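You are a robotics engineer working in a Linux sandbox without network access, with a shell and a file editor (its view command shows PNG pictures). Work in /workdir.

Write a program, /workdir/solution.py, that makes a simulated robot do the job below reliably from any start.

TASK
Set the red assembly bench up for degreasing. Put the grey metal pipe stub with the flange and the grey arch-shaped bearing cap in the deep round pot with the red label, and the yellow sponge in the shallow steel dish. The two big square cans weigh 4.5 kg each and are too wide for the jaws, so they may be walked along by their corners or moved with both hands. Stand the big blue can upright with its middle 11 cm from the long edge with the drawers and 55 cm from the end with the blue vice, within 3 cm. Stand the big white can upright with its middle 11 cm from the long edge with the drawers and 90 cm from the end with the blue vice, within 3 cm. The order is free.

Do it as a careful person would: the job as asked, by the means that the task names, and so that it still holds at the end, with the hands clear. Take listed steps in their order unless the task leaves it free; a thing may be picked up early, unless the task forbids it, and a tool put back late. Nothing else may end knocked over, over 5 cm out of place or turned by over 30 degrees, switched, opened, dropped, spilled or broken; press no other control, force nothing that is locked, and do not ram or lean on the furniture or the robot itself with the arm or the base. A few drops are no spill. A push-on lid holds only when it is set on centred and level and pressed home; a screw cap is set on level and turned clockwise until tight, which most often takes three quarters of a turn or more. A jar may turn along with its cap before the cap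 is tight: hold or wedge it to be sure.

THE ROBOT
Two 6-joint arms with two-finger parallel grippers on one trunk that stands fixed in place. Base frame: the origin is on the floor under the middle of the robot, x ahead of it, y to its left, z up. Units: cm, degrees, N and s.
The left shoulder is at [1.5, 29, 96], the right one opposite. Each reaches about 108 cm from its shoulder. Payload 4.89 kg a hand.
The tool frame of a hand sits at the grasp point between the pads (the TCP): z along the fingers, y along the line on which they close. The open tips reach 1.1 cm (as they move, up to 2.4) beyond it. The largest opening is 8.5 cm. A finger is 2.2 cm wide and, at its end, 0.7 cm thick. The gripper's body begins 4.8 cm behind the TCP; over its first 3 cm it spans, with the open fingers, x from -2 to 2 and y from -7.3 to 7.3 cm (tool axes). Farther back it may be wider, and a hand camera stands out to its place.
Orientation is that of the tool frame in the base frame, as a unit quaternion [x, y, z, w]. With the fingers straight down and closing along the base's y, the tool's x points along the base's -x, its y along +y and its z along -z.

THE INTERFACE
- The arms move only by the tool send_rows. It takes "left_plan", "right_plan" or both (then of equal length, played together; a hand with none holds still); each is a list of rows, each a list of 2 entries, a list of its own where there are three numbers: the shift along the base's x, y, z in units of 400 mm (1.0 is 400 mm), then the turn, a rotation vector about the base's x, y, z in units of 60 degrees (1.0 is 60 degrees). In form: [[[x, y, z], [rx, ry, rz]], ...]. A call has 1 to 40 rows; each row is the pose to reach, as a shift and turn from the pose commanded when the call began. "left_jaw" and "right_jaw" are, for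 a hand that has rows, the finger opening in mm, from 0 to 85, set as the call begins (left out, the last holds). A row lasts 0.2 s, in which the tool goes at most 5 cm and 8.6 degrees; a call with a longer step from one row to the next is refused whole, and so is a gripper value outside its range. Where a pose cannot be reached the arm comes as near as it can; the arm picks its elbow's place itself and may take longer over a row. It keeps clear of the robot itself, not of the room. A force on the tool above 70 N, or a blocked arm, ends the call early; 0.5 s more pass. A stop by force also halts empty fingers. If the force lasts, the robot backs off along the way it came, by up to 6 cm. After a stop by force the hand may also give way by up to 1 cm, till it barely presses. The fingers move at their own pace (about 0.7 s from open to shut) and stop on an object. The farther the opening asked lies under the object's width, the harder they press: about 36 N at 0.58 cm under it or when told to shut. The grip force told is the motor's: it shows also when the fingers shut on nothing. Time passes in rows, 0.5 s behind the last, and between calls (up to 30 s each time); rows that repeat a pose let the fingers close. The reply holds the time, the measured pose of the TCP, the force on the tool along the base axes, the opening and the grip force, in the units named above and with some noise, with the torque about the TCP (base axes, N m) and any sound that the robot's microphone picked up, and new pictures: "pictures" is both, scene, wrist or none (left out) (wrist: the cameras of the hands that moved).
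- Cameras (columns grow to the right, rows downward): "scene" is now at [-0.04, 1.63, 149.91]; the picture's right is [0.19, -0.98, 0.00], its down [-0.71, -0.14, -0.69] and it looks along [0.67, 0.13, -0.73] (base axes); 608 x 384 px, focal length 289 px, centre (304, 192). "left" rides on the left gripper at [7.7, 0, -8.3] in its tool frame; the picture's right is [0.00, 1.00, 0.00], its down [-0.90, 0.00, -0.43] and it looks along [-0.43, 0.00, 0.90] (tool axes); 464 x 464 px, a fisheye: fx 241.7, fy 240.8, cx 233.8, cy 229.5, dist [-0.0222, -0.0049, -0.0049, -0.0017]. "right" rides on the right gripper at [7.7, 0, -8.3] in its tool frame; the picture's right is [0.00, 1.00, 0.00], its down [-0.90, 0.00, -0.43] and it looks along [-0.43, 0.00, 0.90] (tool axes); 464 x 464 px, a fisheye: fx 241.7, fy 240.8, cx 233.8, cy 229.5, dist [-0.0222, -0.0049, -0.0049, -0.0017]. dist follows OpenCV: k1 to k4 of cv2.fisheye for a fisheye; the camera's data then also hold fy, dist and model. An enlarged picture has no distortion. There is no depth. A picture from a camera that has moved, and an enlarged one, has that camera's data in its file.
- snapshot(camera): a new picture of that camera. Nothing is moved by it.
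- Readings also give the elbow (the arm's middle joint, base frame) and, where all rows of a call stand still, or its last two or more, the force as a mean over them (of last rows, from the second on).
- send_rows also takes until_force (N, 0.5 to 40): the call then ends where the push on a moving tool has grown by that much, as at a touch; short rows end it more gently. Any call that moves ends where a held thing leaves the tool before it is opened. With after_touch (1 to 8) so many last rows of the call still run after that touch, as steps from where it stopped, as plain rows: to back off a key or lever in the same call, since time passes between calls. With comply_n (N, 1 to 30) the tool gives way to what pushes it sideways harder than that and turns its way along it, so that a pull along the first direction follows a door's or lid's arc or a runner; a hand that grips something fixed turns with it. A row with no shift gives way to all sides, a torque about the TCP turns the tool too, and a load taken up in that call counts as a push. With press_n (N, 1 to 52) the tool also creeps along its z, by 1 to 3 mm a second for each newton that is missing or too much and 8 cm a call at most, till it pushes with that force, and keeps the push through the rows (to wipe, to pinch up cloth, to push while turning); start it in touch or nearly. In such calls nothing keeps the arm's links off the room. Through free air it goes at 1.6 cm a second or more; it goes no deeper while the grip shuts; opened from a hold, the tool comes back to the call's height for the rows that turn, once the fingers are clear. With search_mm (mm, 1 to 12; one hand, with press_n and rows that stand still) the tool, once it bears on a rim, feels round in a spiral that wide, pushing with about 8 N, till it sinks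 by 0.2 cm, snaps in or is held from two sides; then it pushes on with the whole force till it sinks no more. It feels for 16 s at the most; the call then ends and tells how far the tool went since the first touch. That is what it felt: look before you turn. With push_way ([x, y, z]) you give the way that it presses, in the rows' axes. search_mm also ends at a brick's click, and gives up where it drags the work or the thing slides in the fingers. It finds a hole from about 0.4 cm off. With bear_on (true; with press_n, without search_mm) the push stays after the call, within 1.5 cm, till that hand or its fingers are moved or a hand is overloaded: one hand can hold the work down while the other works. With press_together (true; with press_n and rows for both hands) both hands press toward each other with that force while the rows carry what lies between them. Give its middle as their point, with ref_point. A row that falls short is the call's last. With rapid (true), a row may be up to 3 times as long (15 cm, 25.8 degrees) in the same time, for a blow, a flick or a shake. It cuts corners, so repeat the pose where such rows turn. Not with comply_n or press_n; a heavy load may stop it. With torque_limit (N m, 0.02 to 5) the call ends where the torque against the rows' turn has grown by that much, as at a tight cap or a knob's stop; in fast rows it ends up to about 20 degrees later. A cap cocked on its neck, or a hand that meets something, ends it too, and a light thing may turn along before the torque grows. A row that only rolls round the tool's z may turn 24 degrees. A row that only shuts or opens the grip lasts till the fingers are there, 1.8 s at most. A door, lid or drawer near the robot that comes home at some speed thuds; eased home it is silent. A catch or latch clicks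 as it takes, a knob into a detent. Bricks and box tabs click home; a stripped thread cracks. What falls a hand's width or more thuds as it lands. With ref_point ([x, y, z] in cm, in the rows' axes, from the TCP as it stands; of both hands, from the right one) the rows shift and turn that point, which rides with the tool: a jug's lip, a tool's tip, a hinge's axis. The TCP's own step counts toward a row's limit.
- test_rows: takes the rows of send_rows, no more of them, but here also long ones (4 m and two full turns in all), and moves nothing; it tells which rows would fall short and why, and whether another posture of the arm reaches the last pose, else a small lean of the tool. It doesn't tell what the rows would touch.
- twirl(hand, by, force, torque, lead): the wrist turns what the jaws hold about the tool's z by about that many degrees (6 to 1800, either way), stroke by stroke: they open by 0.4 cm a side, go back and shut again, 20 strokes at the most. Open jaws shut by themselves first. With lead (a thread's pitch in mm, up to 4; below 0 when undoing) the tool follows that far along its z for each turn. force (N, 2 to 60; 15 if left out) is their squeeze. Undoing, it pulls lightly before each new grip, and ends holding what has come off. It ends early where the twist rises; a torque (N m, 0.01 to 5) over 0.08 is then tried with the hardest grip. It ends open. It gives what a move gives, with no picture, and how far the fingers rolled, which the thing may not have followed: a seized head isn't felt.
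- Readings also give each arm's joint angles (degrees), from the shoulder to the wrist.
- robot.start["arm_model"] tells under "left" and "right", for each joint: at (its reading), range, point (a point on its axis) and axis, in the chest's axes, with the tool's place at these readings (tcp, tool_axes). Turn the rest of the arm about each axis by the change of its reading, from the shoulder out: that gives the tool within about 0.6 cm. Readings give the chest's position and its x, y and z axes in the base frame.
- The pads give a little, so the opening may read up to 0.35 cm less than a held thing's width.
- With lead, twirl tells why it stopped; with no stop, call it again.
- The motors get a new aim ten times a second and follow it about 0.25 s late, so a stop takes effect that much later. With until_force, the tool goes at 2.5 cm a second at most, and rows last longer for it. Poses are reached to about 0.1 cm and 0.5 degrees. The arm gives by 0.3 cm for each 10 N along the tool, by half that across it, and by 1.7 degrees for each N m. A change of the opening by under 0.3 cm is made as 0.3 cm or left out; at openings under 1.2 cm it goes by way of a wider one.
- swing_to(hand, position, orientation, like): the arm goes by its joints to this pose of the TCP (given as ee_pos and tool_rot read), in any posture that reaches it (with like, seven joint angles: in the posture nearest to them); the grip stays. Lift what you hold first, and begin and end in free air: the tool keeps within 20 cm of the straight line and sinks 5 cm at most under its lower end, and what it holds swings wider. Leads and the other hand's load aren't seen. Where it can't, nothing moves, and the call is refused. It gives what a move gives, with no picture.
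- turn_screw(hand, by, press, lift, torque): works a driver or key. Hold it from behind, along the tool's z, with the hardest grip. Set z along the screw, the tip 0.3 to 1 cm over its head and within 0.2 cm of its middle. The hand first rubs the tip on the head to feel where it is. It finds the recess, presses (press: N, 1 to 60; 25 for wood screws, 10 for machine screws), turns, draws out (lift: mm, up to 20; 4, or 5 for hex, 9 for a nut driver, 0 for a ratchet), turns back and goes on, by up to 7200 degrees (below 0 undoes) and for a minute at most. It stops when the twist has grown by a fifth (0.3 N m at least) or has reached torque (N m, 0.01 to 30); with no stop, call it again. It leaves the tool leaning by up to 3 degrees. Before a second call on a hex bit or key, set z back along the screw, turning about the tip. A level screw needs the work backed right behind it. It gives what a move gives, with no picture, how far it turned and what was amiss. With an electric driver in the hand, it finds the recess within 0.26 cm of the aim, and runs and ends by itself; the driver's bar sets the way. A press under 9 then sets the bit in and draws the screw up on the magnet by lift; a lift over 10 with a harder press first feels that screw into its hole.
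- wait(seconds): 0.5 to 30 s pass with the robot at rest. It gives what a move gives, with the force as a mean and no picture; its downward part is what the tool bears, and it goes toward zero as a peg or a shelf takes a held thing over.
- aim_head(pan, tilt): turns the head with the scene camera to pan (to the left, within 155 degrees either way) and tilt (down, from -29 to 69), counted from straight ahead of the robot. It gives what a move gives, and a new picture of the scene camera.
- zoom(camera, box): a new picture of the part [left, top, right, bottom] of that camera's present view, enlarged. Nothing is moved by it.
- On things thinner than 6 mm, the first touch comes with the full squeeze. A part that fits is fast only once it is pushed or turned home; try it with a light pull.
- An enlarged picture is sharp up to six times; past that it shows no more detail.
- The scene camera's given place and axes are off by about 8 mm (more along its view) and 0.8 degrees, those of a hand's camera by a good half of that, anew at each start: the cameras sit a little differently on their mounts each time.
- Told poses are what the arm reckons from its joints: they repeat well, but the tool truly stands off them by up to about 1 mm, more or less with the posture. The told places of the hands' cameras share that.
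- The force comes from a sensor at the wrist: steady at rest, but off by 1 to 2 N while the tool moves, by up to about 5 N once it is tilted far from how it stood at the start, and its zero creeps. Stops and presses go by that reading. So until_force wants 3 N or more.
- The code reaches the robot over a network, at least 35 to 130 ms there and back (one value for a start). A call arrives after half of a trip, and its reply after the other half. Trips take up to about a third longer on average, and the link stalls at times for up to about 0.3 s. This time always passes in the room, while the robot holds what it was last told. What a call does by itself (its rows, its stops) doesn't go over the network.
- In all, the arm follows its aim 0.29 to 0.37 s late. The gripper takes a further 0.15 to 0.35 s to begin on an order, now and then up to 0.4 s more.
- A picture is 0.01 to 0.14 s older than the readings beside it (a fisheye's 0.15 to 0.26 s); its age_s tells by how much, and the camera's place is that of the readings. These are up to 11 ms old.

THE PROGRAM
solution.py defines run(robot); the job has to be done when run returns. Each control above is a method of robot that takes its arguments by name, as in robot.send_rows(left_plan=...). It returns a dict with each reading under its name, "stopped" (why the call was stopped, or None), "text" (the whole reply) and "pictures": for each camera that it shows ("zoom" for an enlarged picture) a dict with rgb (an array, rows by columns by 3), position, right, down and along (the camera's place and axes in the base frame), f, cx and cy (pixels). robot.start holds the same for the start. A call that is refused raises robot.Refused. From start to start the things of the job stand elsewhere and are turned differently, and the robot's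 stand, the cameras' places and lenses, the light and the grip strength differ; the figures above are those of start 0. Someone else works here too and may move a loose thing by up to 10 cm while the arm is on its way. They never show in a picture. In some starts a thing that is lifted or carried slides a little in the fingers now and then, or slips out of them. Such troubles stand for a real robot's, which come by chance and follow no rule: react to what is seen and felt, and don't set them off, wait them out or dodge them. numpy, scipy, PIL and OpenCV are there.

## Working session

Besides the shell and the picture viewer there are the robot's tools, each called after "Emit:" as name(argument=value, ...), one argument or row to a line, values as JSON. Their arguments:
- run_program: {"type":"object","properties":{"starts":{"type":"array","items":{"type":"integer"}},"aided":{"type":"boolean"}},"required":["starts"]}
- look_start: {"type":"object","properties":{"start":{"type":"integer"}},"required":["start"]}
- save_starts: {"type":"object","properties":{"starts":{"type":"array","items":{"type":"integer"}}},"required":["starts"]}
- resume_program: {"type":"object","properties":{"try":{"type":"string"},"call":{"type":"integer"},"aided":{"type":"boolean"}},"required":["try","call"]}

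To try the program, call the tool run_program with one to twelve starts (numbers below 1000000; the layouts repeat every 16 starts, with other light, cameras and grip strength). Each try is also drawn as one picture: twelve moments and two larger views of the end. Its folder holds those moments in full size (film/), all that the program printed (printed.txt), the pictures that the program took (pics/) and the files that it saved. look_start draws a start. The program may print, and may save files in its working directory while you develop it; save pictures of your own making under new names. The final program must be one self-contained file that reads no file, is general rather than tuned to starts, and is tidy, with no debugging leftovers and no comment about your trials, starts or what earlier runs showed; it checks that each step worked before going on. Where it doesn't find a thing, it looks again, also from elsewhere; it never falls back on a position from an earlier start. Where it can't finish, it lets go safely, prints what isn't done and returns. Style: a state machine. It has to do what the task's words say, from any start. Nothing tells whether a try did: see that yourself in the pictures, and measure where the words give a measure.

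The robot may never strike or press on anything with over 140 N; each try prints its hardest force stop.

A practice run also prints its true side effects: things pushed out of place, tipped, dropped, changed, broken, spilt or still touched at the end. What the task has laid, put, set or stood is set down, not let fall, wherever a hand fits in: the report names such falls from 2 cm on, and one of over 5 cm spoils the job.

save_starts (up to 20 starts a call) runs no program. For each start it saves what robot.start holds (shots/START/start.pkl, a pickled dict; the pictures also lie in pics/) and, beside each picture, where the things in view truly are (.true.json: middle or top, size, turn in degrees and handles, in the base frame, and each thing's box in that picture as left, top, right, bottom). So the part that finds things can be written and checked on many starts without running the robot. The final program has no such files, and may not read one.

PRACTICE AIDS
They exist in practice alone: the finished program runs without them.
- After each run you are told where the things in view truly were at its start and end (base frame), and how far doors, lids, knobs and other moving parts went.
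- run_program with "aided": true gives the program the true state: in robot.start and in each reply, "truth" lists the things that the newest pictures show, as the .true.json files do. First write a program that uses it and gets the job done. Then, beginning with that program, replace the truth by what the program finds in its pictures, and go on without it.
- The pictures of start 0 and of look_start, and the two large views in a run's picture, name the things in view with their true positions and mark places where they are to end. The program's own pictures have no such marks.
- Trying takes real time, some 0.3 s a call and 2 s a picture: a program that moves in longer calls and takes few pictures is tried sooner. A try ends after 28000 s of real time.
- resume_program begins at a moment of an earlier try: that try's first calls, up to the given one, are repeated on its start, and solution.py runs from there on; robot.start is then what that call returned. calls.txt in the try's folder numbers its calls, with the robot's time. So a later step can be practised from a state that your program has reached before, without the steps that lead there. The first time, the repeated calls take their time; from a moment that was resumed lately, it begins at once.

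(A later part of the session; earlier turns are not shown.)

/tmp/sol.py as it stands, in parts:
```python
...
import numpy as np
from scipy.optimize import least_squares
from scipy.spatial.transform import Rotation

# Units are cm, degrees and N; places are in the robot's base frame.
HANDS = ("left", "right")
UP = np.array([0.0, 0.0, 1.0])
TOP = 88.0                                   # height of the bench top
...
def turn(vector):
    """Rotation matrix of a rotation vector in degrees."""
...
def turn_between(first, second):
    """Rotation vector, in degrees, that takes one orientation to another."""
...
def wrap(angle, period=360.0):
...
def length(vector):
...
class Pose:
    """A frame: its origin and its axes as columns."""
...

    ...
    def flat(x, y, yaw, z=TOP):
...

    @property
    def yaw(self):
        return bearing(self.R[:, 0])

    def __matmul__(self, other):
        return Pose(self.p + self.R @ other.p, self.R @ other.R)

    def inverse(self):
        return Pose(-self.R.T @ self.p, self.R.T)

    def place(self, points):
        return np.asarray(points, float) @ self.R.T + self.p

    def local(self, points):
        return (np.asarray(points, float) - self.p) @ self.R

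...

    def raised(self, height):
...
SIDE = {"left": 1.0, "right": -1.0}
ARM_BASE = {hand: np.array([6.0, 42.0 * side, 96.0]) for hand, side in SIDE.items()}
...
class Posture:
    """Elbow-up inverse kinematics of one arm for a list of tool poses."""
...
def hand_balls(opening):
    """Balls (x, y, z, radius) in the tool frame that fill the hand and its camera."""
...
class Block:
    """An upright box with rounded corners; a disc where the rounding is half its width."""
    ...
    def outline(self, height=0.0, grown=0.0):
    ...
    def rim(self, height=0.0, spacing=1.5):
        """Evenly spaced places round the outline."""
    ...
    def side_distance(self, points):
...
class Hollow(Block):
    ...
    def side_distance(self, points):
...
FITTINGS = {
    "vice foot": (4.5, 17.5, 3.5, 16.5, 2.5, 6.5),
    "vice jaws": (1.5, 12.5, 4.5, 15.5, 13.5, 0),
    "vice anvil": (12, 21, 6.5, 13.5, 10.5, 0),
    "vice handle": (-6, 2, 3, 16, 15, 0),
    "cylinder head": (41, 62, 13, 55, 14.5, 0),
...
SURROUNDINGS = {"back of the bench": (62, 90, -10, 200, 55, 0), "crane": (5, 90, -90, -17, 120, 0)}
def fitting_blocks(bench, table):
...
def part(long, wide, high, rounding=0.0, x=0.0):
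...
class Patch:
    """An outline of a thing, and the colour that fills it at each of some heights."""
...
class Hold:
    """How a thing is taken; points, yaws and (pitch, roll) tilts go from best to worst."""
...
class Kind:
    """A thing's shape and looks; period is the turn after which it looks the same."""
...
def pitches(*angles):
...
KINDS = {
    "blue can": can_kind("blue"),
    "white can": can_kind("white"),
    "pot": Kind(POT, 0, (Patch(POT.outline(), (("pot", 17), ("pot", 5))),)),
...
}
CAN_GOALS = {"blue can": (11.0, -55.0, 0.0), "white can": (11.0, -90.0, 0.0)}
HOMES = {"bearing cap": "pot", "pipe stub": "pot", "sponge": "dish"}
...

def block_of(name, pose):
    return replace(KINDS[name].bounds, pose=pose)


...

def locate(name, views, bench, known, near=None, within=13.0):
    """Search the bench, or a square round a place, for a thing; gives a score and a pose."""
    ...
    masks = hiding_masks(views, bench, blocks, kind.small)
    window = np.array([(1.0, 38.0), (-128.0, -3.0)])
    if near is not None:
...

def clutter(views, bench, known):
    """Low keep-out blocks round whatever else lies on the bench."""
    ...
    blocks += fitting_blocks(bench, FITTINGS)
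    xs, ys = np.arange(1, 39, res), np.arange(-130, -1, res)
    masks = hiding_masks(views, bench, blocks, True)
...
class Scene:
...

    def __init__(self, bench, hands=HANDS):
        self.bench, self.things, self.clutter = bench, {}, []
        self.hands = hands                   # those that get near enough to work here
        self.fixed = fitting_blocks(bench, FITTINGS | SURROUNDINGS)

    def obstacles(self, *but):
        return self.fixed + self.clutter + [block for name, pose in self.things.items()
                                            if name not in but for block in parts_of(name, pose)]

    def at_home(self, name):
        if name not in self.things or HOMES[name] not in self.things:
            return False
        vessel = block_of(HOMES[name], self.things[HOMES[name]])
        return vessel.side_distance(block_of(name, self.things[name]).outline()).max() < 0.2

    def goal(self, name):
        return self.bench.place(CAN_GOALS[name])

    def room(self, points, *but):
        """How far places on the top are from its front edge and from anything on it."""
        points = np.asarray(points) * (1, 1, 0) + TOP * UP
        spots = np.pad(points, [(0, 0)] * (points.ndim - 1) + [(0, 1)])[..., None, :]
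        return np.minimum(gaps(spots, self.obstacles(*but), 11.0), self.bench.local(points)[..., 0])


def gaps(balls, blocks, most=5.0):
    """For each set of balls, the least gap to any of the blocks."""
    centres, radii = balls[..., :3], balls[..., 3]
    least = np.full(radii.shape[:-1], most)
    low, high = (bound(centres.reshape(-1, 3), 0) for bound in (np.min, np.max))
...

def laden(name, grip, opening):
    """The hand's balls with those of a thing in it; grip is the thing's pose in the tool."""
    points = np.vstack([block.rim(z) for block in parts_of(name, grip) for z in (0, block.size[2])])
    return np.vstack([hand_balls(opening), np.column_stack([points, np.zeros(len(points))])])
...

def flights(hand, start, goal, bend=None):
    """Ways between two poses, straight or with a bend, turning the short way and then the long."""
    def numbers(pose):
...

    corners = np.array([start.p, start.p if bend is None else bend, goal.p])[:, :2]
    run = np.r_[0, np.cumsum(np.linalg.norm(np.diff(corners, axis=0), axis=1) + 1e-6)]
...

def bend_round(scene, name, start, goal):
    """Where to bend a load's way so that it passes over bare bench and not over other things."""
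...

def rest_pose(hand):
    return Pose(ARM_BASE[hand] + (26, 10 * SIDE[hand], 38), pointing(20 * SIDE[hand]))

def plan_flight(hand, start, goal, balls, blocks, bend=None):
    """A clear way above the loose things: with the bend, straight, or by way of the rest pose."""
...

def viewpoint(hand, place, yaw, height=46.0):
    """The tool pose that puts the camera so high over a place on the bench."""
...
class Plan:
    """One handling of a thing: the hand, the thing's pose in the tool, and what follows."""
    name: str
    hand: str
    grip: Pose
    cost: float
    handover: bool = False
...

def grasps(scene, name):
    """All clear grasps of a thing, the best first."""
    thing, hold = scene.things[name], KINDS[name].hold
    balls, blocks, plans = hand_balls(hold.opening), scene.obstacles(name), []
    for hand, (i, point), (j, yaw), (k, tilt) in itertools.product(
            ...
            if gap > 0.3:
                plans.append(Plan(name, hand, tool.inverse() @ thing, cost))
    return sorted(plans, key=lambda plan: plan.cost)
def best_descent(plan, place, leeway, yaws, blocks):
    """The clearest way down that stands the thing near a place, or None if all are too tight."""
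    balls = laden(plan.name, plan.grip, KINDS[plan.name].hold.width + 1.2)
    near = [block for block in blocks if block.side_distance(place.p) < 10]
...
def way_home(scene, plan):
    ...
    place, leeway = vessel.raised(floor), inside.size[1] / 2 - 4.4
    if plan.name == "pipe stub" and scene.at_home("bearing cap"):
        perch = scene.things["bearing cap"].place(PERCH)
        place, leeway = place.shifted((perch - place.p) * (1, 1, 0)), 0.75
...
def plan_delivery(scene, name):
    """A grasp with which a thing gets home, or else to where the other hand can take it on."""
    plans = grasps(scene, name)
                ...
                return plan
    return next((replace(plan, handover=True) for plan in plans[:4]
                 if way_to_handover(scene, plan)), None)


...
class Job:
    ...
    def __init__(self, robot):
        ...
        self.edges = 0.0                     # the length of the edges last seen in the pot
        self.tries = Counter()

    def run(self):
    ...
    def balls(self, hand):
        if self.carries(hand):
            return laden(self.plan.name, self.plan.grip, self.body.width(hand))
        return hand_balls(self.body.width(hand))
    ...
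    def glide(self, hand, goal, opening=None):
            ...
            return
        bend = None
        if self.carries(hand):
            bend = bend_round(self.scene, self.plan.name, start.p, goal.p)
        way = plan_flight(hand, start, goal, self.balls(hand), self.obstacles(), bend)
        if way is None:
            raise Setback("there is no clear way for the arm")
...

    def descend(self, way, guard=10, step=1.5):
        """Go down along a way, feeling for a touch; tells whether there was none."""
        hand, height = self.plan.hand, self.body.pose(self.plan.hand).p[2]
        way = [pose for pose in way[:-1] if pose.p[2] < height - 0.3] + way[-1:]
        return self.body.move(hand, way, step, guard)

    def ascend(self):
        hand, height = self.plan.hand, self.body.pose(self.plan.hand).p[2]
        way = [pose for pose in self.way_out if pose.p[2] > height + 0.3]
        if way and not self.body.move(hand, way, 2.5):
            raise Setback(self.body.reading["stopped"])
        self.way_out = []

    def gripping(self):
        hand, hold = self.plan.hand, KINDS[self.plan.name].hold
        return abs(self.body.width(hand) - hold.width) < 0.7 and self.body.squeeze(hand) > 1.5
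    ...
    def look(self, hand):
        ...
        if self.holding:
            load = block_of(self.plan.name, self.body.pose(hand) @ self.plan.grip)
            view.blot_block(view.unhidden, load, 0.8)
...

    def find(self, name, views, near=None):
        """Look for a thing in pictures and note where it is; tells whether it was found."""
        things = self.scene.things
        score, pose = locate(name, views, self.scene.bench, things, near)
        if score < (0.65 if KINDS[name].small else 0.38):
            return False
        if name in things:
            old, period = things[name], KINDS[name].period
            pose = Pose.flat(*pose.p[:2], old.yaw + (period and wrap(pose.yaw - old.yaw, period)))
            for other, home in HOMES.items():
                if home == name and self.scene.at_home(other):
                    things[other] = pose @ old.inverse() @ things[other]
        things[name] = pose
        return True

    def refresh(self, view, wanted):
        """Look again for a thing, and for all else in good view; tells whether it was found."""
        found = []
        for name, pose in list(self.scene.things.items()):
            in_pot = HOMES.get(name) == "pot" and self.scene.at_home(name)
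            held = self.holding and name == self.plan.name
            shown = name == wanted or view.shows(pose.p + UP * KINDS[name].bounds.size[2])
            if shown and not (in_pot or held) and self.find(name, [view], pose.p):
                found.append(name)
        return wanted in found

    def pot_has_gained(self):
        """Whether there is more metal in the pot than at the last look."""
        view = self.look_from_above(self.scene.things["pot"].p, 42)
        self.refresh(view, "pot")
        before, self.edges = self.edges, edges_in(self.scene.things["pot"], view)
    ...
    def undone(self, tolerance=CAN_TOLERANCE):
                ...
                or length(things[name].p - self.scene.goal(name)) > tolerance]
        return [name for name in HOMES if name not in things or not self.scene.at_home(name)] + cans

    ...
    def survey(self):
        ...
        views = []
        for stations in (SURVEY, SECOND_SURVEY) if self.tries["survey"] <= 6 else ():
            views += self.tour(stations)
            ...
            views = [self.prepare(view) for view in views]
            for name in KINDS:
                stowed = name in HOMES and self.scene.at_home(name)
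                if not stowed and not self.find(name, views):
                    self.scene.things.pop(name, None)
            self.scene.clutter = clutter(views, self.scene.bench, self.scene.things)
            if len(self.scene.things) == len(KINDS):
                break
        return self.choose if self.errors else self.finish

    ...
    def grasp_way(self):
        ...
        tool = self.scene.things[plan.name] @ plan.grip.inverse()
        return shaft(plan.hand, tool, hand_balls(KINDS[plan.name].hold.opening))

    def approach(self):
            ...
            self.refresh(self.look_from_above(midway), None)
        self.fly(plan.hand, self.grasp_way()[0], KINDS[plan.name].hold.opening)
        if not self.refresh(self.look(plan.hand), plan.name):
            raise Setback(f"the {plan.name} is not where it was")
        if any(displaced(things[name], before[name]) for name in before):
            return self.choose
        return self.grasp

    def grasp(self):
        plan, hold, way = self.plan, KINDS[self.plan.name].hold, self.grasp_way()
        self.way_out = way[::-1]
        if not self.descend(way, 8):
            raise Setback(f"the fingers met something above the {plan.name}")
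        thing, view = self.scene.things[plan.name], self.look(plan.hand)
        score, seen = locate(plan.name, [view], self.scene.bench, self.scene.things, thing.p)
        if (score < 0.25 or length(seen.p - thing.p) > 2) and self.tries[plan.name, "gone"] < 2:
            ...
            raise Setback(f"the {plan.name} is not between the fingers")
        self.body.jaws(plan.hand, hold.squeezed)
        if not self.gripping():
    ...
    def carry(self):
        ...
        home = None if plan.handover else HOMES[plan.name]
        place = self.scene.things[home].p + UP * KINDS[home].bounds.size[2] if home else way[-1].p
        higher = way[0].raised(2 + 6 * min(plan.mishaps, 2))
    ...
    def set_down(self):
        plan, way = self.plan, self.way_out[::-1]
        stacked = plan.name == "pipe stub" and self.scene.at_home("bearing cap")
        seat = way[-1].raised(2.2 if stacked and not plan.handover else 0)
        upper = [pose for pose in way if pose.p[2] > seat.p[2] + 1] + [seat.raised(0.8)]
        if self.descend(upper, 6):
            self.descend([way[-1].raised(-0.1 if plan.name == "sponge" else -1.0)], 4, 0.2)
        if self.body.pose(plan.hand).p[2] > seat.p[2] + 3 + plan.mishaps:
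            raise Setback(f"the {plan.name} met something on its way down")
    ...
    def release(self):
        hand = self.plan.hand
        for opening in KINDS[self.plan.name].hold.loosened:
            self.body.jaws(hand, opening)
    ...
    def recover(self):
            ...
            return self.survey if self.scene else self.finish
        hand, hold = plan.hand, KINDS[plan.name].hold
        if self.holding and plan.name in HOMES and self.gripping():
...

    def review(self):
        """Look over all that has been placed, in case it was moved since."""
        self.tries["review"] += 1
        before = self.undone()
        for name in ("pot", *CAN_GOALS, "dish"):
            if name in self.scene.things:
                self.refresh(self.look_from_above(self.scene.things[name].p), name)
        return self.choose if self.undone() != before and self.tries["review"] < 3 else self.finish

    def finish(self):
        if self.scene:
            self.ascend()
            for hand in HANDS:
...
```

View /tmp/m.png

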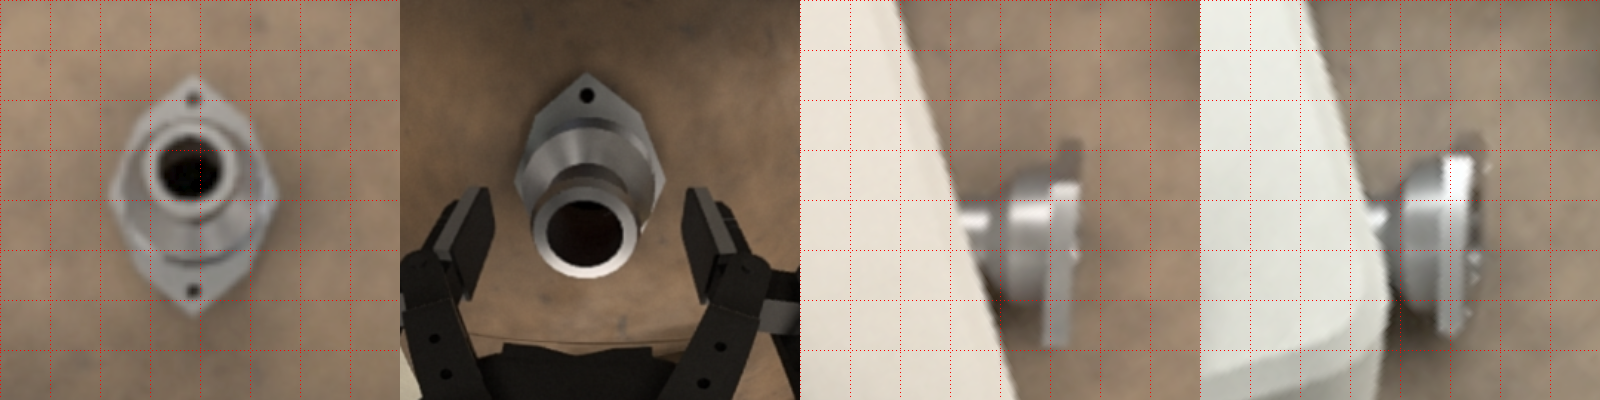

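```bash
cd /workdir; cat > ed.py <<'E'
class Ed:
    def __init__(s,p): s.p='/workdir/src/'+p; s.s=open(s.p).read()
    def rep(s,a,b,n=1):
        assert s.s.count(a)==n,(s.s.count(a),a); s.s=s.s.replace(a,b)
    def cut(s,a,b,new):
        i=s.s.index(a); j=s.s.index(b,i) if b else len(s.s); s.s=s.s[:i]+new+s.s[j:]
    def save(s): open(s.p,'w').write(s.s)
E
python3 - <<'E'
from ed import Ed
e=Ed('a_base.py')
e.rep('from scipy.optimize import least_squares\n','from scipy.optimize import least_squares\nfrom scipy.sparse.csgraph import shortest_path\n')
e.save()

e=Ed('d_world.py')
e.rep('''    @property
    def small(self):
        return self.bounds.size[2] < 10
''','''    @property
    def height(self):
        return self.bounds.size[2]

    @property
    def small(self):
        return self.height < 10

    def block(self, pose):
        return replace(self.bounds, pose=pose)

    def blocks(self, pose):
        return [replace(block, pose=pose @ block.pose) for block in self.parts or [self.bounds]]
''')
e.rep('''CAN_GOALS = {''','''
# The small things as they may lie after a fall: the stub on its side, the others on a long edge.
STUB_SIDE = np.array([(-2.8, 4.2), (-1.5, 4.2), (-1.5, 2.9), (-0.3, 2.6), (0, 1.65), (3.1, 1.7)])
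SPONGE_EDGE, ARCH_EDGE = part(9, 3.2, 6, 0.5), part(11, 2.2, 5.2)
FALLEN = {
    "sponge": Kind(
        SPONGE_EDGE, 180, (Patch(SPONGE_EDGE.outline(), (("sponge", 5.8), ("sponge", 0.5))),),
        Hold(((0, 0, 2.5),), 2.4, 6.5, 2.3, (4.5,), (0, 180), pitches(0, 10, -10))),
    "bearing cap": Kind(
        ARCH_EDGE, 180, (Patch(ARCH_EDGE.outline(), (("grey", 3.5),)),),
        Hold(((0, 0, 0.6),), 2.2, 5.0, 0, (3.7,), (0, 180), pitches(-11, -5, -17))),
    "pipe stub": Kind(
        part(7.2, 9, 6.4, 2), 360,
        (Patch(np.vstack([STUB_SIDE, STUB_SIDE[::-1] * (1, -1)]), (("grey", 2.8),)),),
        Hold(((1.6, 0, 0.6),), 3.4, 6.5, 0, (4.5,), (0,), pitches(-12, -20, -4)),
        (part(2.6, 9, 6.4, x=-2.4), part(6.4, 3.6, 4))),
}
AWKWARD_TILTS = tuple(itertools.product((0, -20, 20, -32, 32), (0, 18, -18)))

CAN_GOALS = {''')
e.cut('\n\ndef block_of(',None,'')
e.save()

e=Ed('f_find.py')
e.cut('def locate(','    window = np.array','''def locate(scene, name, kind, views, near=None, within=13.0):
    """Search the bench, or a square round a place, for a thing; gives a score and a pose."""
    bench, order = scene.bench, list(KINDS)
    blocks = [scene.block(other) for other in scene.things
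              if name not in CAN_GOALS and order.index(other) < order.index(name)]
    if kind.small:
        blocks += fitting_blocks(bench, FITTINGS)
    if kind is not KINDS[name]:
        blocks += scene.bystanders
    masks = hiding_masks(views, bench, blocks, kind.small)
''')
e.cut('def clutter(','    xs, ys = np.arange(1, 39','''def clutter(scene, views):
    """Low keep-out blocks round whatever else lies on the bench."""
    res, bench = 0.5, scene.bench
    blocks = [scene.block(name) for name in scene.things] + fitting_blocks(bench, FITTINGS)
''')
e.save()

e=Ed('g_plan.py')
e.cut('    def __init__(self, bench, hands=HANDS):','    def goal(self','''    def __init__(self, bench, hands=HANDS):
        self.bench = bench
        self.hands = hands                   # those that get near enough to work here
        self.things = {}                     # the pose of each thing of the job that is found
        self.kinds = dict(KINDS)             # the shape of each, as it now lies
        self.clutter = []                    # all else that lies about
        self.bystanders = []                 # the clutter that is surely no part of the job
        self.fixed = fitting_blocks(bench, FITTINGS | SURROUNDINGS)

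    def block(self, name):
        return self.kinds[name].block(self.things[name])

    def top(self, name):
        return self.things[name].p + UP * self.kinds[name].height

    def obstacles(self, *but):
        return self.fixed + self.clutter + [
            block for name, pose in self.things.items() if name not in but
            for block in self.kinds[name].blocks(pose)]

    def at_home(self, name):
        if name not in self.things or HOMES.get(name) not in self.things:
            return False
        return self.block(HOMES[name]).side_distance(self.block(name).outline()).max() < 0.2

    def in_pot(self, name):
        return HOMES.get(name) == "pot" and self.at_home(name)

''')
e.rep('def laden(name, grip, opening):','def laden(kind, grip, opening):')
e.rep('for block in parts_of(name, grip) for z','for block in kind.blocks(grip) for z')
e.rep('''def flights(hand, start, goal, bend=None):
    """Ways between two poses, straight or with a bend, turning the short way and then the long."""''','''def flights(hand, start, goal, bends):
    """Ways between two poses by some bends, turning the short way round and then the long."""''')
e.rep("np.array([start.p, start.p if bend is None else bend, goal.p])[:, :2]","np.array([start.p, *bends, goal.p])[:, :2]")
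e.cut('def bend_round(','def rest_pose','''def safe_route(scene, name, start, goal):
    """Bends for a load's way, so that it passes over bare bench and not over other things."""
    places = lattice(scene.bench, np.arange(3.0, 37, 2.5), np.arange(-123.0, -2, 2.5))
    places = np.vstack([start, goal, places.reshape(-1, 3)])
    room = scene.room(places, name)
    risk = 0.15 + ramp(room, 9, 1) + 3 * ramp(room, 3, -2)
    spans = np.linalg.norm(places[:, None, :2] - places[:, :2], axis=2) + 1e-3
    costs = spans * (risk[:, None] + risk) * np.where(spans < 6, 1, 100)
    previous = shortest_path(costs, "D", indices=1, return_predecessors=True)[1]
    route = [previous[0]]
    while route[-1] != 1:
        route.append(previous[route[-1]])
    return places[route[:-1]]


''')
e.cut('def plan_flight(','def viewpoint','''def plan_flight(hand, start, goal, balls, blocks, bends=None):
    """A clear way above the loose things: by the bends, straight, or drawn in toward the robot."""
    def gap(way):
        lead = min(int(np.argmax(Posture(hand, way).fits)), 4)      # it may set out from its limit
        return clearance(hand, way[lead:], balls, blocks)

    routes = [[]] + [[ARM_BASE[hand] + (30, -across * SIDE[hand], 0)] for across in (25, 0)]
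    if bends is not None:
        routes.insert(0, bends)
    ends = max(min(gap([start]), gap([goal])) - 0.3, -1.0)
    for wanted, route in itertools.product((2.0, 0.0), routes):
        for way in flights(hand, start, goal, route):
            if gap(way) > min(wanted, ends):
                return way
    return None


''')
e.rep('''    name: str
    hand: str
''','''    name: str
    kind: Kind
    hand: str
''')
e.rep('''def grasps(scene, name):
    """All clear grasps of a thing, the best first."""
    thing, hold = scene.things[name], KINDS[name].hold
''','''def grasps(scene, name, tilts=None):
    """All clear grasps of a thing, the best first."""
    thing, kind = scene.things[name], scene.kinds[name]
    hold = replace(kind.hold, tilts=tilts or kind.hold.tilts)
''')
e.rep('Plan(name, hand, tool.inverse() @ thing, cost)','Plan(name, kind, hand, tool.inverse() @ thing, cost)')
e.rep('laden(plan.name, plan.grip, KINDS[plan.name].hold.width + 1.2)','laden(plan.kind, plan.grip, plan.kind.hold.width + 1.2)')
e.rep('''    if plan.name == "pipe stub" and scene.at_home("bearing cap"):
''','''    if plan.kind is KINDS["pipe stub"] and scene.at_home("bearing cap"):
''')
e.rep('''    return next((replace(plan, handover=True) for plan in plans[:4]
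                 if way_to_handover(scene, plan)), None)
''','''    plans = plans or grasps(scene, name, AWKWARD_TILTS)
    return next((replace(plan, handover=True) for plan in plans[:4]
                 if way_to_handover(scene, plan)), None)
''')
e.rep('''"""A grasp with which a thing gets home, or else to where the other hand can take it on."""''','''"""A grasp with which a thing gets home, or else to where it can be taken anew."""''')
e.save()

e=Ed('j_job.py')
e.rep('laden(self.plan.name, self.plan.grip,','laden(self.plan.kind, self.plan.grip,')
e.rep('''        bend = None
        if self.carries(hand):
            bend = bend_round(self.scene, self.plan.name, start.p, goal.p)
        way = plan_flight(hand, start, goal, self.balls(hand), self.obstacles(), bend)
''','''        bends = None
        if self.carries(hand):
            bends = safe_route(self.scene, self.plan.name, start.p, goal.p)
        way = plan_flight(hand, start, goal, self.balls(hand), self.obstacles(), bends)
''')
e.rep('''    def ascend(self):
        hand, height = self.plan.hand, self.body.pose(self.plan.hand).p[2]
        way = [pose for pose in self.way_out if pose.p[2] > height + 0.3]
        if way and not self.body.move(hand, way, 2.5):
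            raise Setback(self.body.reading["stopped"])
        self.way_out = []
''','''    def ascend(self):
        way = [pose for pose in self.way_out if pose.p[2] > self.height() + 0.3]
        if way and not self.body.move(self.plan.hand, way, 2.5):
            raise Setback(self.body.reading["stopped"])
        self.way_out = []
''')
e.rep('''        hand, height = self.plan.hand, self.body.pose(self.plan.hand).p[2]
        way = [pose for pose in way[:-1] if pose.p[2] < height - 0.3] + way[-1:]
        return self.body.move(hand, way, step, guard)
''','''        way = [pose for pose in way[:-1] if pose.p[2] < self.height() - 0.3] + way[-1:]
        return self.body.move(self.plan.hand, way, step, guard)
''')
e.rep('''    def descend(self, way, guard=10, step=1.5):''','''    def height(self):
        return self.body.pose(self.plan.hand).p[2]

    def descend(self, way, guard, step=1.5):''')
e.rep('self.body.pose(plan.hand).p[2] >','self.height() >',2)
e.rep('hand, hold = self.plan.hand, KINDS[self.plan.name].hold','hand, hold = self.plan.hand, self.plan.kind.hold')
e.rep('block_of(self.plan.name, self.body.pose(hand) @ self.plan.grip)','self.plan.kind.block(self.body.pose(hand) @ self.plan.grip)')
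e.cut('    def find(self, name','    def pot_has_gained','''    def find(self, name, views, near=None):
        """Look for a thing in pictures and note where and how it lies; tells whether it is there."""
        scene, things, kind = self.scene, self.scene.things, KINDS[name]
        score, pose = locate(scene, name, kind, views, near)
        if score < 0.75 and name in self.handled & FALLEN.keys():
            fallen_score, fallen_pose = locate(scene, name, FALLEN[name], views, near)
            if fallen_score > score + 0.05:
                kind, score, pose = FALLEN[name], fallen_score, fallen_pose
        if score < (0.65 if kind.small else 0.38):
            return False
        if name in things:
            old, period = things[name], kind.period
            pose = Pose.flat(*pose.p[:2], old.yaw + (period and wrap(pose.yaw - old.yaw, period)))
            for other, home in HOMES.items():
                if home == name and scene.at_home(other):
                    things[other] = pose @ old.inverse() @ things[other]
        things[name], scene.kinds[name] = pose, kind
        return True

    def refresh(self, view, wanted):
        """Look again for a thing, and for all else in good view; tells whether it was found."""
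        found = []
        for name, pose in list(self.scene.things.items()):
            hidden = self.scene.in_pot(name) or self.holding and name == self.plan.name
            shown = name == wanted or view.shows(self.scene.top(name))
            if shown and not hidden and self.find(name, [view], pose.p):
                found.append(name)
        return wanted in found

''')
e.rep('''        self.tries = Counter()
''','''        self.handled = set()                 # the things that the fingers have been at
        self.tries = Counter()
''')
e.rep('''        return [name for name in HOMES if name not in things or not self.scene.at_home(name)] + cans''','''        return [name for name in HOMES if not (things and self.scene.at_home(name))] + cans''')
e.cut('''            for name in KINDS:
                stowed''','''        return self.choose if self.errors''','''            for name in KINDS:
                if not (self.scene.at_home(name) or self.find(name, views)):
                    self.scene.things.pop(name, None)
            self.scene.clutter = clutter(self.scene, views)
            if len(self.scene.things) == len(KINDS):
                self.scene.bystanders = self.scene.bystanders or self.scene.clutter
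                break
''')
e.rep('self.tries["survey"] <= 6','self.tries["survey"] <= 8')
e.rep('hand_balls(KINDS[plan.name].hold.opening))','hand_balls(plan.kind.hold.opening))')
e.rep('self.grasp_way()[0], KINDS[plan.name].hold.opening)','self.grasp_way()[0], plan.kind.hold.opening)')
e.rep('''        if any(displaced(things[name], before[name]) for name in before):
            return self.choose
        return self.grasp
''','''        moved = any(displaced(things[name], before[name]) for name in before)
        return self.choose if moved or self.scene.kinds[plan.name] is not plan.kind else self.grasp
''')
e.rep('''        plan, hold, way = self.plan, KINDS[self.plan.name].hold, self.grasp_way()
        self.way_out = way[::-1]
''','''        plan, way = self.plan, self.grasp_way()
        self.way_out = way[::-1]
        self.handled.add(plan.name)
''')
e.rep('locate(plan.name, [view], self.scene.bench, self.scene.things, thing.p)','locate(self.scene, plan.name, plan.kind, [view], thing.p)')
e.rep('self.body.jaws(plan.hand, hold.squeezed)','self.body.jaws(plan.hand, plan.kind.hold.squeezed)')
e.rep('self.scene.things[home].p + UP * KINDS[home].bounds.size[2] if home','self.scene.top(home) if home')
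e.rep('''        seat = way[-1].raised(2.2 if stacked and not plan.handover else 0)
''','''        seat = way[-1].raised(self.scene.kinds["bearing cap"].height * (stacked and not plan.handover))
''')
e.rep('KINDS[self.plan.name].hold.loosened','self.plan.kind.hold.loosened')
e.rep('''        in_pot = HOMES.get(name) == "pot" and self.scene.at_home(name)
        if not in_pot and self.refresh(self.look''','''        in_pot = self.scene.in_pot(name)
        if not in_pot and self.refresh(self.look''')
e.rep('hand, hold = plan.hand, KINDS[plan.name].hold','hand, hold = plan.hand, plan.kind.hold')
e.cut('    def review(self):','    def finish','''    def review(self):
        """Look over all that has been placed, and search anew for what is still to do."""
        self.tries["review"] += 1
        before = self.undone(2.0)
        for name in ("pot", *CAN_GOALS, "dish"):
            if name in self.scene.things:
                self.refresh(self.look_from_above(self.scene.things[name].p), name)
        if self.tries["review"] > 2 or not self.undone(2.0):
            return self.finish
        return self.survey if before else self.choose

''')
e.save()
e=Ed('h_walk.py'); e.save()
E
grep -n 'block_of\|parts_of\|bounds.size\[2\]' src/*.py; awk 'length>100{print FILENAME":"FNR": "$0}' src/*.py; python3 -m pyflakes /tmp/sol.py 2>/dev/null | head; grep -n 'def tpose' -A6 dev.py; cat benchgt.py
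```

```text
src/d_world.py:110:        return self.bounds.size[2]
src/j_job.py:154:         """Look for a thing in pictures and note where and how it lies; tells whether it is there."""
src/j_job.py:305:         seat = way[-1].raised(self.scene.kinds["bearing cap"].height * (stacked and not plan.handover))
51:def tpose(t,n):
52-    if n=='sponge':
53-        c=np.array(t['corners']); e=[c[1]-c[0],c[2]-c[1]]; yaw=bearing(max(e,key=lambda x:length(x[:2])))
54-    else: yaw=t['yaw']+(180 if n in CAN_GOALS else 0)
55-    return Pose.flat(*t['centre'][:2],yaw)
56-def perr(n,P,G): return '%4.1f %4.1f %3.0f'%(*(P.p-G.p)[:2],wrap(P.yaw-G.yaw,KINDS[n].period) if KINDS[n].period else 0)
import numpy as np
from tab import truth
# corner (front edge / vice end) and heading of the bench's depth axis, for checking only
def gt(s):
    s%=16
    t=truth(s).get('assembly bench top')
    known={12:(27,75,0),14:(47,25,0),5:(52,70,0),9:(52,65,0),11:(52,70,0)}
    if t is None: return known[s]
    a=np.radians(t['yaw']+90); d=np.array([np.cos(a),np.sin(a)]); l=np.array([-d[1],d[0]])
    c=np.array(t['top'][:2])-35*d+100*l
    return c[0],c[1],t['yaw']+90
def tob(s,p):
    x,y,a=gt(s); a=np.radians(a); d=np.array([np.cos(a),np.sin(a)]); l=np.array([-d[1],d[0]])
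    q=np.array(p[:2])-[x,y]
    return q@d,-q@l
if __name__=='__main__':
    for s in range(16):
        T=truth(s)
        print(s,np.round(gt(s),1),' | '.join('%s %4.1f %5.1f'%(k,*tob(s,T[n]['centre'])) for k,n in [('cap','greasy main cap'),('stub','greasy water outlet'),('pot','waste oil pot'),('blue','wash fluid can'),('white','rinse aid can'),('sp','sponge'),('dish','nut dish')]))
```

```bash
cd /workdir; python3 - <<'E'
from ed import Ed
e=Ed('j_job.py')
e.rep('"""Look for a thing in pictures and note where and how it lies; tells whether it is there."""','"""Look for a thing in pictures and note where and how it lies; tells if it was found."""')
e.rep('''        stacked = plan.name == "pipe stub" and self.scene.at_home("bearing cap")
        seat = way[-1].raised(self.scene.kinds["bearing cap"].height * (stacked and not plan.handover))
''','''        seat = way[-1]
        if plan.name == "pipe stub" and self.scene.at_home("bearing cap") and not plan.handover:
            seat = seat.raised(self.scene.kinds["bearing cap"].height)
''')
e.save()
E
ls /tmp/cal*.pkl | wc -l; nproc
cat > mkscenes.py <<'E'
from dev import *
out={}
for s in range(16):
    vs=calviews(s); sc=Scene(Pose.flat(*gt(s))); T=truth(s)
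    sc.things={n:tpose(T[TN[n]],n) for n in KINDS}
    cl=clutter(sc,vs); out[s]=dict(things={n:(*p.p[:2],p.yaw) for n,p in sc.things.items()},clutter=[(*b.pose.p[:2],b.pose.yaw,b.size,b.rounding) for b in cl])
    print(s,len(cl))
pickle.dump(out,open('scenes.pkl','wb'))
E
python3 mkscenes.py | tr '\n' ';'
cat > mock.py <<'E'
"""Kinematic dry run of the state machine with random drops (development only)."""
from dev import *
import sol,io,contextlib,traceback,time
from multiprocessing import Pool
SC=pickle.load(open('scenes.pkl','rb'))
class Refused(Exception): pass
class Mock:
    Refused=Refused
    def __init__(s,layout,seed,pdrop):
        s.rng=np.random.default_rng(seed); s.pdrop=pdrop; d=SC[layout]; s.W=W=Scene(Pose.flat(*gt(layout)))
        W.things={n:Pose.flat(*v) for n,v in d['things'].items()}; W.clutter=[Block(Pose.flat(x,y,a),z,r) for x,y,a,z,r in d['clutter']]
        st=pickle.load(open(f'shots/{layout}/start.pkl','rb'))
        s.P={h:Pose(np.array(st[h+'_ee_pos']),Rotation.from_quat(st[h+'_tool_rot']).as_matrix()) for h in HANDS}
        s.w={h:8.5 for h in HANDS}; s.held=None; s.n=0; s.log=[]; s.fuse=None; s.over=[0,0]; s.start=s.read(); s.start['pictures']={'scene':s.pic('left')}
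    def pic(s,h):
        P=s.P[h]; return dict(rgb=np.zeros((8,8,3),np.uint8),position=P.place(CAMERA),right=P.R@[0,1,0],down=P.R@[-.9,0,-.43],along=P.R@[-.43,0,.9],f=4,cx=4,cy=4)
    def read(s,stop=None):
        r={'stopped':stop}
        for h in HANDS: r|={h+'_ee_pos':s.P[h].p,h+'_tool_rot':Rotation.from_matrix(s.P[h].R).as_quat(),h+'_gripper_width':s.w[h],h+'_grasp_force':20*bool(s.held and s.held[1]==h),h+'_contact_force':[0,0,-5]}
        return r
    def snapshot(s,camera): return {'pictures':{camera:s.pic(camera)}}
    def drop(s):
        n,h,g=s.held; s.held=None; s.w[h]=0; W=s.W; p=W.things[n].p
        if n in HOMES and HOMES[n]=='pot' and length((p-W.things['pot'].p)[:2])<6: W.things[n]=W.things['pot']; s.log.append('fell in pot'); return
        k=FALLEN[n] if s.rng.random()<(.4 if n=='pipe stub' else .15) else KINDS[n]
        for i in range(400):
            P=Pose.flat(*(p[:2]+s.rng.normal(0,3+i/30,2)),s.rng.uniform(0,360)); rim=np.vstack([b.rim() for b in k.blocks(P)])
            if W.room(rim,n).min()>0: break
        W.things[n]=P; W.kinds[n]=k; s.log.append('drop %s%s %s'%(n,'*'*(k is not KINDS[n]),W.bench.local(P.p)[:2].round()))
    def send_rows(s,until_force=None,**kw):
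        s.n+=1; h='left' if 'left_plan' in kw else 'right'; o=s.P[h]; W=s.W
        if h+'_jaw' in kw:
            a=kw[h+'_jaw']/10
            if s.held and s.held[1]==h:
                if a>s.w[h]:
                    n=s.held[0]; P=W.things[n]; W.things[n]=Pose.flat(*(P.p[:2]+s.rng.normal(0,.6 if n in CAN_GOALS else .1,2)),P.yaw); s.held=None; s.w[h]=a
            else:
                s.w[h]=a
                for n,P in W.things.items():
                    H=W.kinds[n].hold
                    if H and a<=H.squeezed+.01 and min(length(P.place(q)-o.p) for q in H.points)<3.2 and not W.in_pot(n):
                        s.held=(n,h,o.inverse()@P); s.w[h]=H.width
                        s.fuse=s.rng.integers(4,45) if n in HOMES and s.rng.random()<s.pdrop else None
        last=o
        for sh,ro in kw[h+'_plan']:
            P=Pose(o.p+40*np.array(sh),turn(60*np.array(ro))@o.R)
            if length(P.p-last.p)>5 or length(turn_between(last.R,P.R))>8.6: raise Refused('long step')
            if Posture(h,[P]).slack[0]<0: s.log.append('short'); return s.read()
            if s.held and s.held[1]==h:
                n=s.held[0]; T=P@s.held[2]; floor=TOP+(.4 if n in HOMES and W.block(HOMES[n]).side_distance(T.p)<0 else 0)
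                if n=='pipe stub' and W.at_home('bearing cap') and floor>TOP: floor+=W.kinds['bearing cap'].height
                if until_force and T.p[2]<floor-.05 and P.p[2]<last.p[2]: s.P[h]=P.raised(floor-T.p[2]); W.things[n]=s.P[h]@s.held[2]; return s.read('touch')
                W.things[n]=T
                if n in HOMES and length((P.p-last.p)[:2])>1:
                    s.over[1]+=1; s.over[0]+=min(W.block(c).side_distance(T.p) for c in CAN_GOALS)<1
                if s.fuse is not None:
                    s.fuse-=1
                    if s.fuse<0 and T.p[2]>TOP+6: s.P[h]=P; s.drop(); return s.read('left the tool')
            s.P[h]=last=P
        return s.read()
def one(a):
    layout,seed,pdrop=a; M=Mock(layout,seed,pdrop); W=M.W; t0=time.time()
    def loc(scene,name,kind,views,near=None,within=13):
        P=W.things[name]
        ok=kind is W.kinds[name] and not W.in_pot(name) and (near is None or np.abs(W.bench.local(near)-W.bench.local(P.p))[:2].max()<within) and any(length((v.pose.p-P.p)[:2])<40 for v in views)
        return (.85,Pose.flat(*(P.p[:2]+M.rng.normal(0,.08,2)),P.yaw)) if ok else (.2,P)
    sol.locate=loc; sol.edges_in=lambda *a:40*sum(W.in_pot(n) for n in HOMES)
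    sol.rough_bench=lambda v:W.bench@Pose.flat(*M.rng.uniform(-3,3,2),M.rng.uniform(-2,2),0); sol.exact_bench=lambda v,b:(W.bench,True)
    sol.mounting_errors=lambda *a:{h:np.zeros(6) for h in HANDS}; sol.wood_colour=lambda v:np.zeros(3); sol.clutter=lambda *a:W.clutter
    buf=io.StringIO(); J=Job(M)
    with contextlib.redirect_stdout(buf):
        try: J.run()
        except Exception: print(traceback.format_exc()[-500:])
    bad=[n for n in HOMES if not W.at_home(n)]+[n for n in CAN_GOALS if length(W.things[n].p-W.goal(n))>2.5]
    msgs=Counter(l for l in buf.getvalue().split('\n') if l and 'left the tool' not in l)
    return a,bad,M.n,M.log,dict(msgs),M.over,time.time()-t0
if __name__=='__main__':
    pdrop=float(sys.argv[1]); seeds=range(*map(int,sys.argv[2].split(':'))); L=list(map(int,sys.argv[3:])) or range(16); nb=0; ov=np.zeros(2); N=0
    with Pool(int(os.environ.get('NP',4))) as p:
        for a,bad,n,log,msgs,over,t in p.imap(one,[(l,100*k+l,pdrop) for k in seeds for l in L]):
            nb+=bool(bad); ov+=over; N+=1
            if bad or msgs or 'short' in log or os.environ.get('V'): print(a,'BAD' if bad else '',bad,n,log,msgs,'%.0fs'%t,flush=True)
    print('failed',nb,'of',N,'rows over cans',ov)
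E
export OMP_NUM_THREADS=1; time V=1 python3 mock.py 0 0:1
```

```text
16
2
0 2;1 1;2 2;3 1;4 1;5 2;6 2;7 1;8 1;9 1;10 2;11 1;12 2;13 2;14 1;15 1;(0, 0, 0.0)  [] 140 [] {} 26s
(1, 1, 0.0)  [] 126 [] {} 22s
(2, 2, 0.0)  [] 128 [] {} 24s
(3, 3, 0.0)  [] 122 [] {} 23s
(4, 4, 0.0)  [] 102 [] {} 18s
(5, 5, 0.0)  [] 137 [] {} 26s
(6, 6, 0.0)  [] 136 [] {} 29s
(7, 7, 0.0)  [] 148 [] {} 25s
(8, 8, 0.0)  [] 139 [] {} 25s
(9, 9, 0.0)  [] 120 [] {} 20s
(10, 10, 0.0)  [] 140 [] {} 26s
(11, 11, 0.0)  [] 178 [] {} 36s
(12, 12, 0.0)  [] 102 [] {} 18s
(13, 13, 0.0)  [] 188 [] {} 33s
(14, 14, 0.0)  [] 124 [] {} 20s
(15, 15, 0.0)  [] 141 [] {} 19s
failed 0 of 16 rows over cans [  2. 906.]
real	1m42.653s
user	3m19.274s
sys	0m4.193s
```

```bash
cd /workdir; export OMP_NUM_THREADS=1; NP=2 timeout 570 python3 mock.py 0.6 1:4 2>&1 | cut -c1-330
```

```text
(0, 100, 0.6) BAD ['bearing cap'] 176 ['drop bearing cap [ 33. -18.]', 'drop sponge [  24. -118.]'] {'set_down: the sponge met something on its way down': 1, 'Not done: the bearing cap.': 1} 21s
(1, 101, 0.6)  [] 123 ['drop bearing cap [  7. -60.]', 'fell in pot', 'drop pipe stub* [  8. -78.]'] {'set_down: the bearing cap met something on its way down': 1} 12s
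(2, 102, 0.6)  [] 226 ['drop bearing cap [  8. -54.]', 'drop bearing cap [ 33. -11.]', 'drop bearing cap [37. -8.]', 'drop bearing cap [27. -7.]', 'drop bearing cap [26. -1.]', 'drop bearing cap [31. -2.]', 'drop bearing cap [35. -0.]', 'fell in pot', 'drop sponge [  18. -107.]', 'drop sponge [  18. -102.]'] {'set_down: the pipe
(3, 103, 0.6)  [] 141 ['drop bearing cap [ 11. -25.]', 'drop bearing cap [ 14. -24.]', 'fell in pot'] {'set_down: the pipe stub met something on its way down': 1} 17s
(4, 104, 0.6) BAD ['bearing cap'] 124 ['drop bearing cap* [ 14. -31.]', 'drop bearing cap [  8. -73.]', 'drop bearing cap [ 36. -41.]'] {'Not done: the bearing cap.': 1} 15s
(5, 105, 0.6)  [] 224 ['drop bearing cap [ 25. -21.]', 'drop bearing cap* [ 28. -47.]', 'drop bearing cap [ 22. -19.]', 'drop bearing cap [ 23. -19.]', 'drop bearing cap [ 25. -15.]', 'fell in pot', 'drop sponge [  5. -98.]', 'drop sponge [  19. -104.]', 'drop sponge [  16. -116.]'] {'set_down: the pipe stub met something on its
(7, 107, 0.6)  [] 205 ['drop bearing cap [ 34. -13.]', 'drop bearing cap [  7. -54.]', 'drop bearing cap [  8. -55.]', 'fell in pot', 'drop sponge [  23. -115.]', 'drop sponge [  15. -115.]', 'drop sponge [ 21. -97.]', 'drop sponge [  26. -104.]'] {'set_down: the sponge met something on its way down': 3} 16s
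(8, 108, 0.6)  [] 130 ['drop bearing cap [  6. -46.]', 'fell in pot', 'drop sponge [  6. -95.]', 'drop sponge [ 13. -95.]'] {'set_down: the bearing cap met something on its way down': 1, 'set_down: the sponge met something on its way down': 1} 11s
(11, 111, 0.6)  [] 195 ['drop bearing cap [ 24. -46.]', 'fell in pot', 'drop pipe stub [ 33. -28.]', 'drop pipe stub* [ 29. -21.]', 'drop pipe stub [ 27. -20.]', 'fell in pot'] {'set_down: the bearing cap met something on its way down': 1, 'set_down: the pipe stub met something on its way down': 1} 18s
(12, 112, 0.6)  [] 114 ['drop bearing cap [  8. -27.]', 'drop bearing cap [  9. -25.]', 'fell in pot'] {'set_down: the bearing cap met something on its way down': 1} 10s
(13, 113, 0.6)  [] 217 ['drop bearing cap [  6. -25.]', 'fell in pot', 'drop sponge [  16. -100.]', 'drop sponge [  20. -113.]', 'drop sponge [  23. -111.]', 'drop sponge [  8. -98.]', 'drop sponge [  8. -96.]', 'drop sponge [ 17. -98.]', 'drop sponge [ 22. -95.]', 'drop sponge [  18. -106.]', 'drop sponge [ 10. -98.]', 'drop sp
(14, 114, 0.6) BAD ['bearing cap'] 290 ['drop bearing cap [ 17. -31.]', 'drop sponge* [  24. -116.]', 'drop sponge [  22. -120.]', 'drop pipe stub [  6. -94.]', 'drop pipe stub [  6. -92.]', 'drop pipe stub* [ 15. -71.]', 'drop bearing cap [ 10. -27.]', 'drop bearing cap [  7. -37.]', 'drop bearing cap [  6. -30.]', 'drop bearin
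(1, 201, 0.6) BAD ['bearing cap'] 176 ['drop bearing cap* [ 36. -36.]', 'drop pipe stub [  7. -72.]'] {'Not done: the bearing cap.': 1} 18s
(4, 204, 0.6)  [] 132 ['fell in pot', 'drop pipe stub [ 12. -50.]', 'drop sponge [  23. -106.]', 'drop sponge* [  32. -110.]', 'drop sponge [  27. -115.]'] {'set_down: the sponge met something on its way down': 1} 10s
(7, 207, 0.6)  [] 166 ['fell in pot', 'drop pipe stub [  4. -67.]', 'drop pipe stub [  5. -72.]', 'drop pipe stub [ 12. -52.]', 'fell in pot', 'drop sponge [  27. -107.]'] {'set_down: the bearing cap met something on its way down': 1, 'set_down: the pipe stub met something on its way down': 1} 15s
(10, 210, 0.6)  [] 161 ['drop bearing cap [ 31. -13.]', 'fell in pot'] {'set_down: the bearing cap met something on its way down': 1} 17s
(11, 211, 0.6)  [] 157 ['drop bearing cap [ 29. -43.]', 'drop pipe stub [ 24. -51.]', 'drop sponge [  23. -118.]', 'drop sponge [  18. -111.]'] {'set_down: the sponge met something on its way down': 1} 15s
(13, 213, 0.6)  [] 152 ['drop sponge [  27. -103.]', 'drop sponge* [  15. -101.]', 'drop sponge [ 18. -99.]'] {'set_down: the sponge met something on its way down': 1} 15s
(14, 214, 0.6)  [] 200 ['drop bearing cap [ 19. -51.]', 'drop bearing cap [ 19. -47.]', 'fell in pot', 'drop pipe stub* [ 12. -34.]', 'drop pipe stub [ 13. -41.]', 'drop pipe stub* [ 13. -37.]', 'drop pipe stub [ 16. -29.]', 'drop pipe stub* [ 10. -31.]', 'drop pipe stub [ 11. -44.]'] {'carry: there is no clear way for the arm':
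(15, 215, 0.6)  [] 205 ['drop bearing cap* [  6. -29.]', 'drop bearing cap [ 14. -29.]', 'drop bearing cap [ 15. -36.]', 'drop sponge [   8. -103.]', 'drop sponge [   6. -104.]', 'drop sponge [  21. -107.]', 'drop sponge [  22. -108.]', 'drop sponge [  15. -106.]', 'drop sponge* [   9. -103.]', 'drop sponge [  16. -101.]'] {'set
(0, 300, 0.6)  [] 215 ['drop pipe stub* [  9. -71.]', 'drop pipe stub* [ 11. -88.]', 'drop pipe stub* [ 11. -90.]', 'drop sponge [  30. -102.]', 'drop sponge [  4. -97.]', 'drop sponge* [  11. -107.]'] {'set_down: the sponge met something on its way down': 1} 19s
(1, 301, 0.6)  [] 142 ['drop sponge [  20. -105.]', 'drop sponge [ 11. -96.]'] {'set_down: the sponge met something on its way down': 1} 10s
(3, 303, 0.6)  [] 177 ['drop bearing cap [ 17. -25.]', 'drop bearing cap* [ 16. -23.]', 'drop bearing cap [ 21. -24.]', 'drop bearing cap [ 21. -21.]', 'drop sponge [  15. -109.]'] {'set_down: the sponge met something on its way down': 1} 20s
(4, 304, 0.6)  [] 163 ['drop pipe stub [  6. -81.]', 'drop sponge [  24. -107.]', 'drop sponge [  26. -118.]', 'drop sponge [  15. -100.]', 'drop sponge* [  20. -113.]', 'drop sponge [  21. -117.]', 'drop sponge [  26. -111.]', 'drop sponge [  19. -104.]'] {'set_down: the sponge met something on its way down': 2} 11s
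(8, 308, 0.6)  [] 148 ['fell in pot', 'fell in pot', 'drop sponge [  21. -112.]', 'drop sponge [  22. -113.]', 'drop sponge [  19. -112.]', 'drop sponge [ 11. -96.]'] {'set_down: the bearing cap met something on its way down': 1, 'set_down: the pipe stub met something on its way down': 1, 'set_down: the sponge met something on i
(9, 309, 0.6)  [] 130 ['fell in pot', 'drop sponge [  15. -110.]'] {'set_down: the bearing cap met something on its way down': 1, 'set_down: the sponge met something on its way down': 1} 10s
(10, 310, 0.6)  [] 211 ['drop pipe stub* [  9. -59.]', 'drop pipe stub [ 13. -32.]', 'drop pipe stub [ 13. -34.]', 'drop sponge* [  30. -104.]', 'drop sponge* [  33. -101.]', 'drop sponge [ 26. -92.]', 'drop sponge [ 29. -99.]', 'drop sponge [   7. -109.]', 'drop sponge [   6. -109.]'] {'set_down: the sponge met something on its
(12, 312, 0.6)  [] 128 ['fell in pot', 'drop pipe stub* [ 16. -66.]', 'drop pipe stub* [ 23. -69.]', 'drop pipe stub* [ 11. -23.]', 'drop pipe stub [  8. -23.]'] {'set_down: the bearing cap met something on its way down': 1} 13s
(14, 314, 0.6)  [] 215 ['drop bearing cap [ 13. -53.]', 'drop sponge* [   7. -104.]', 'drop sponge [  26. -108.]', 'drop sponge* [  14. -100.]', 'drop sponge [ 15. -99.]'] {'set_down: the sponge met something on its way down': 2} 20s
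failed 4 of 48 rows over cans [  13. 3523.]
```

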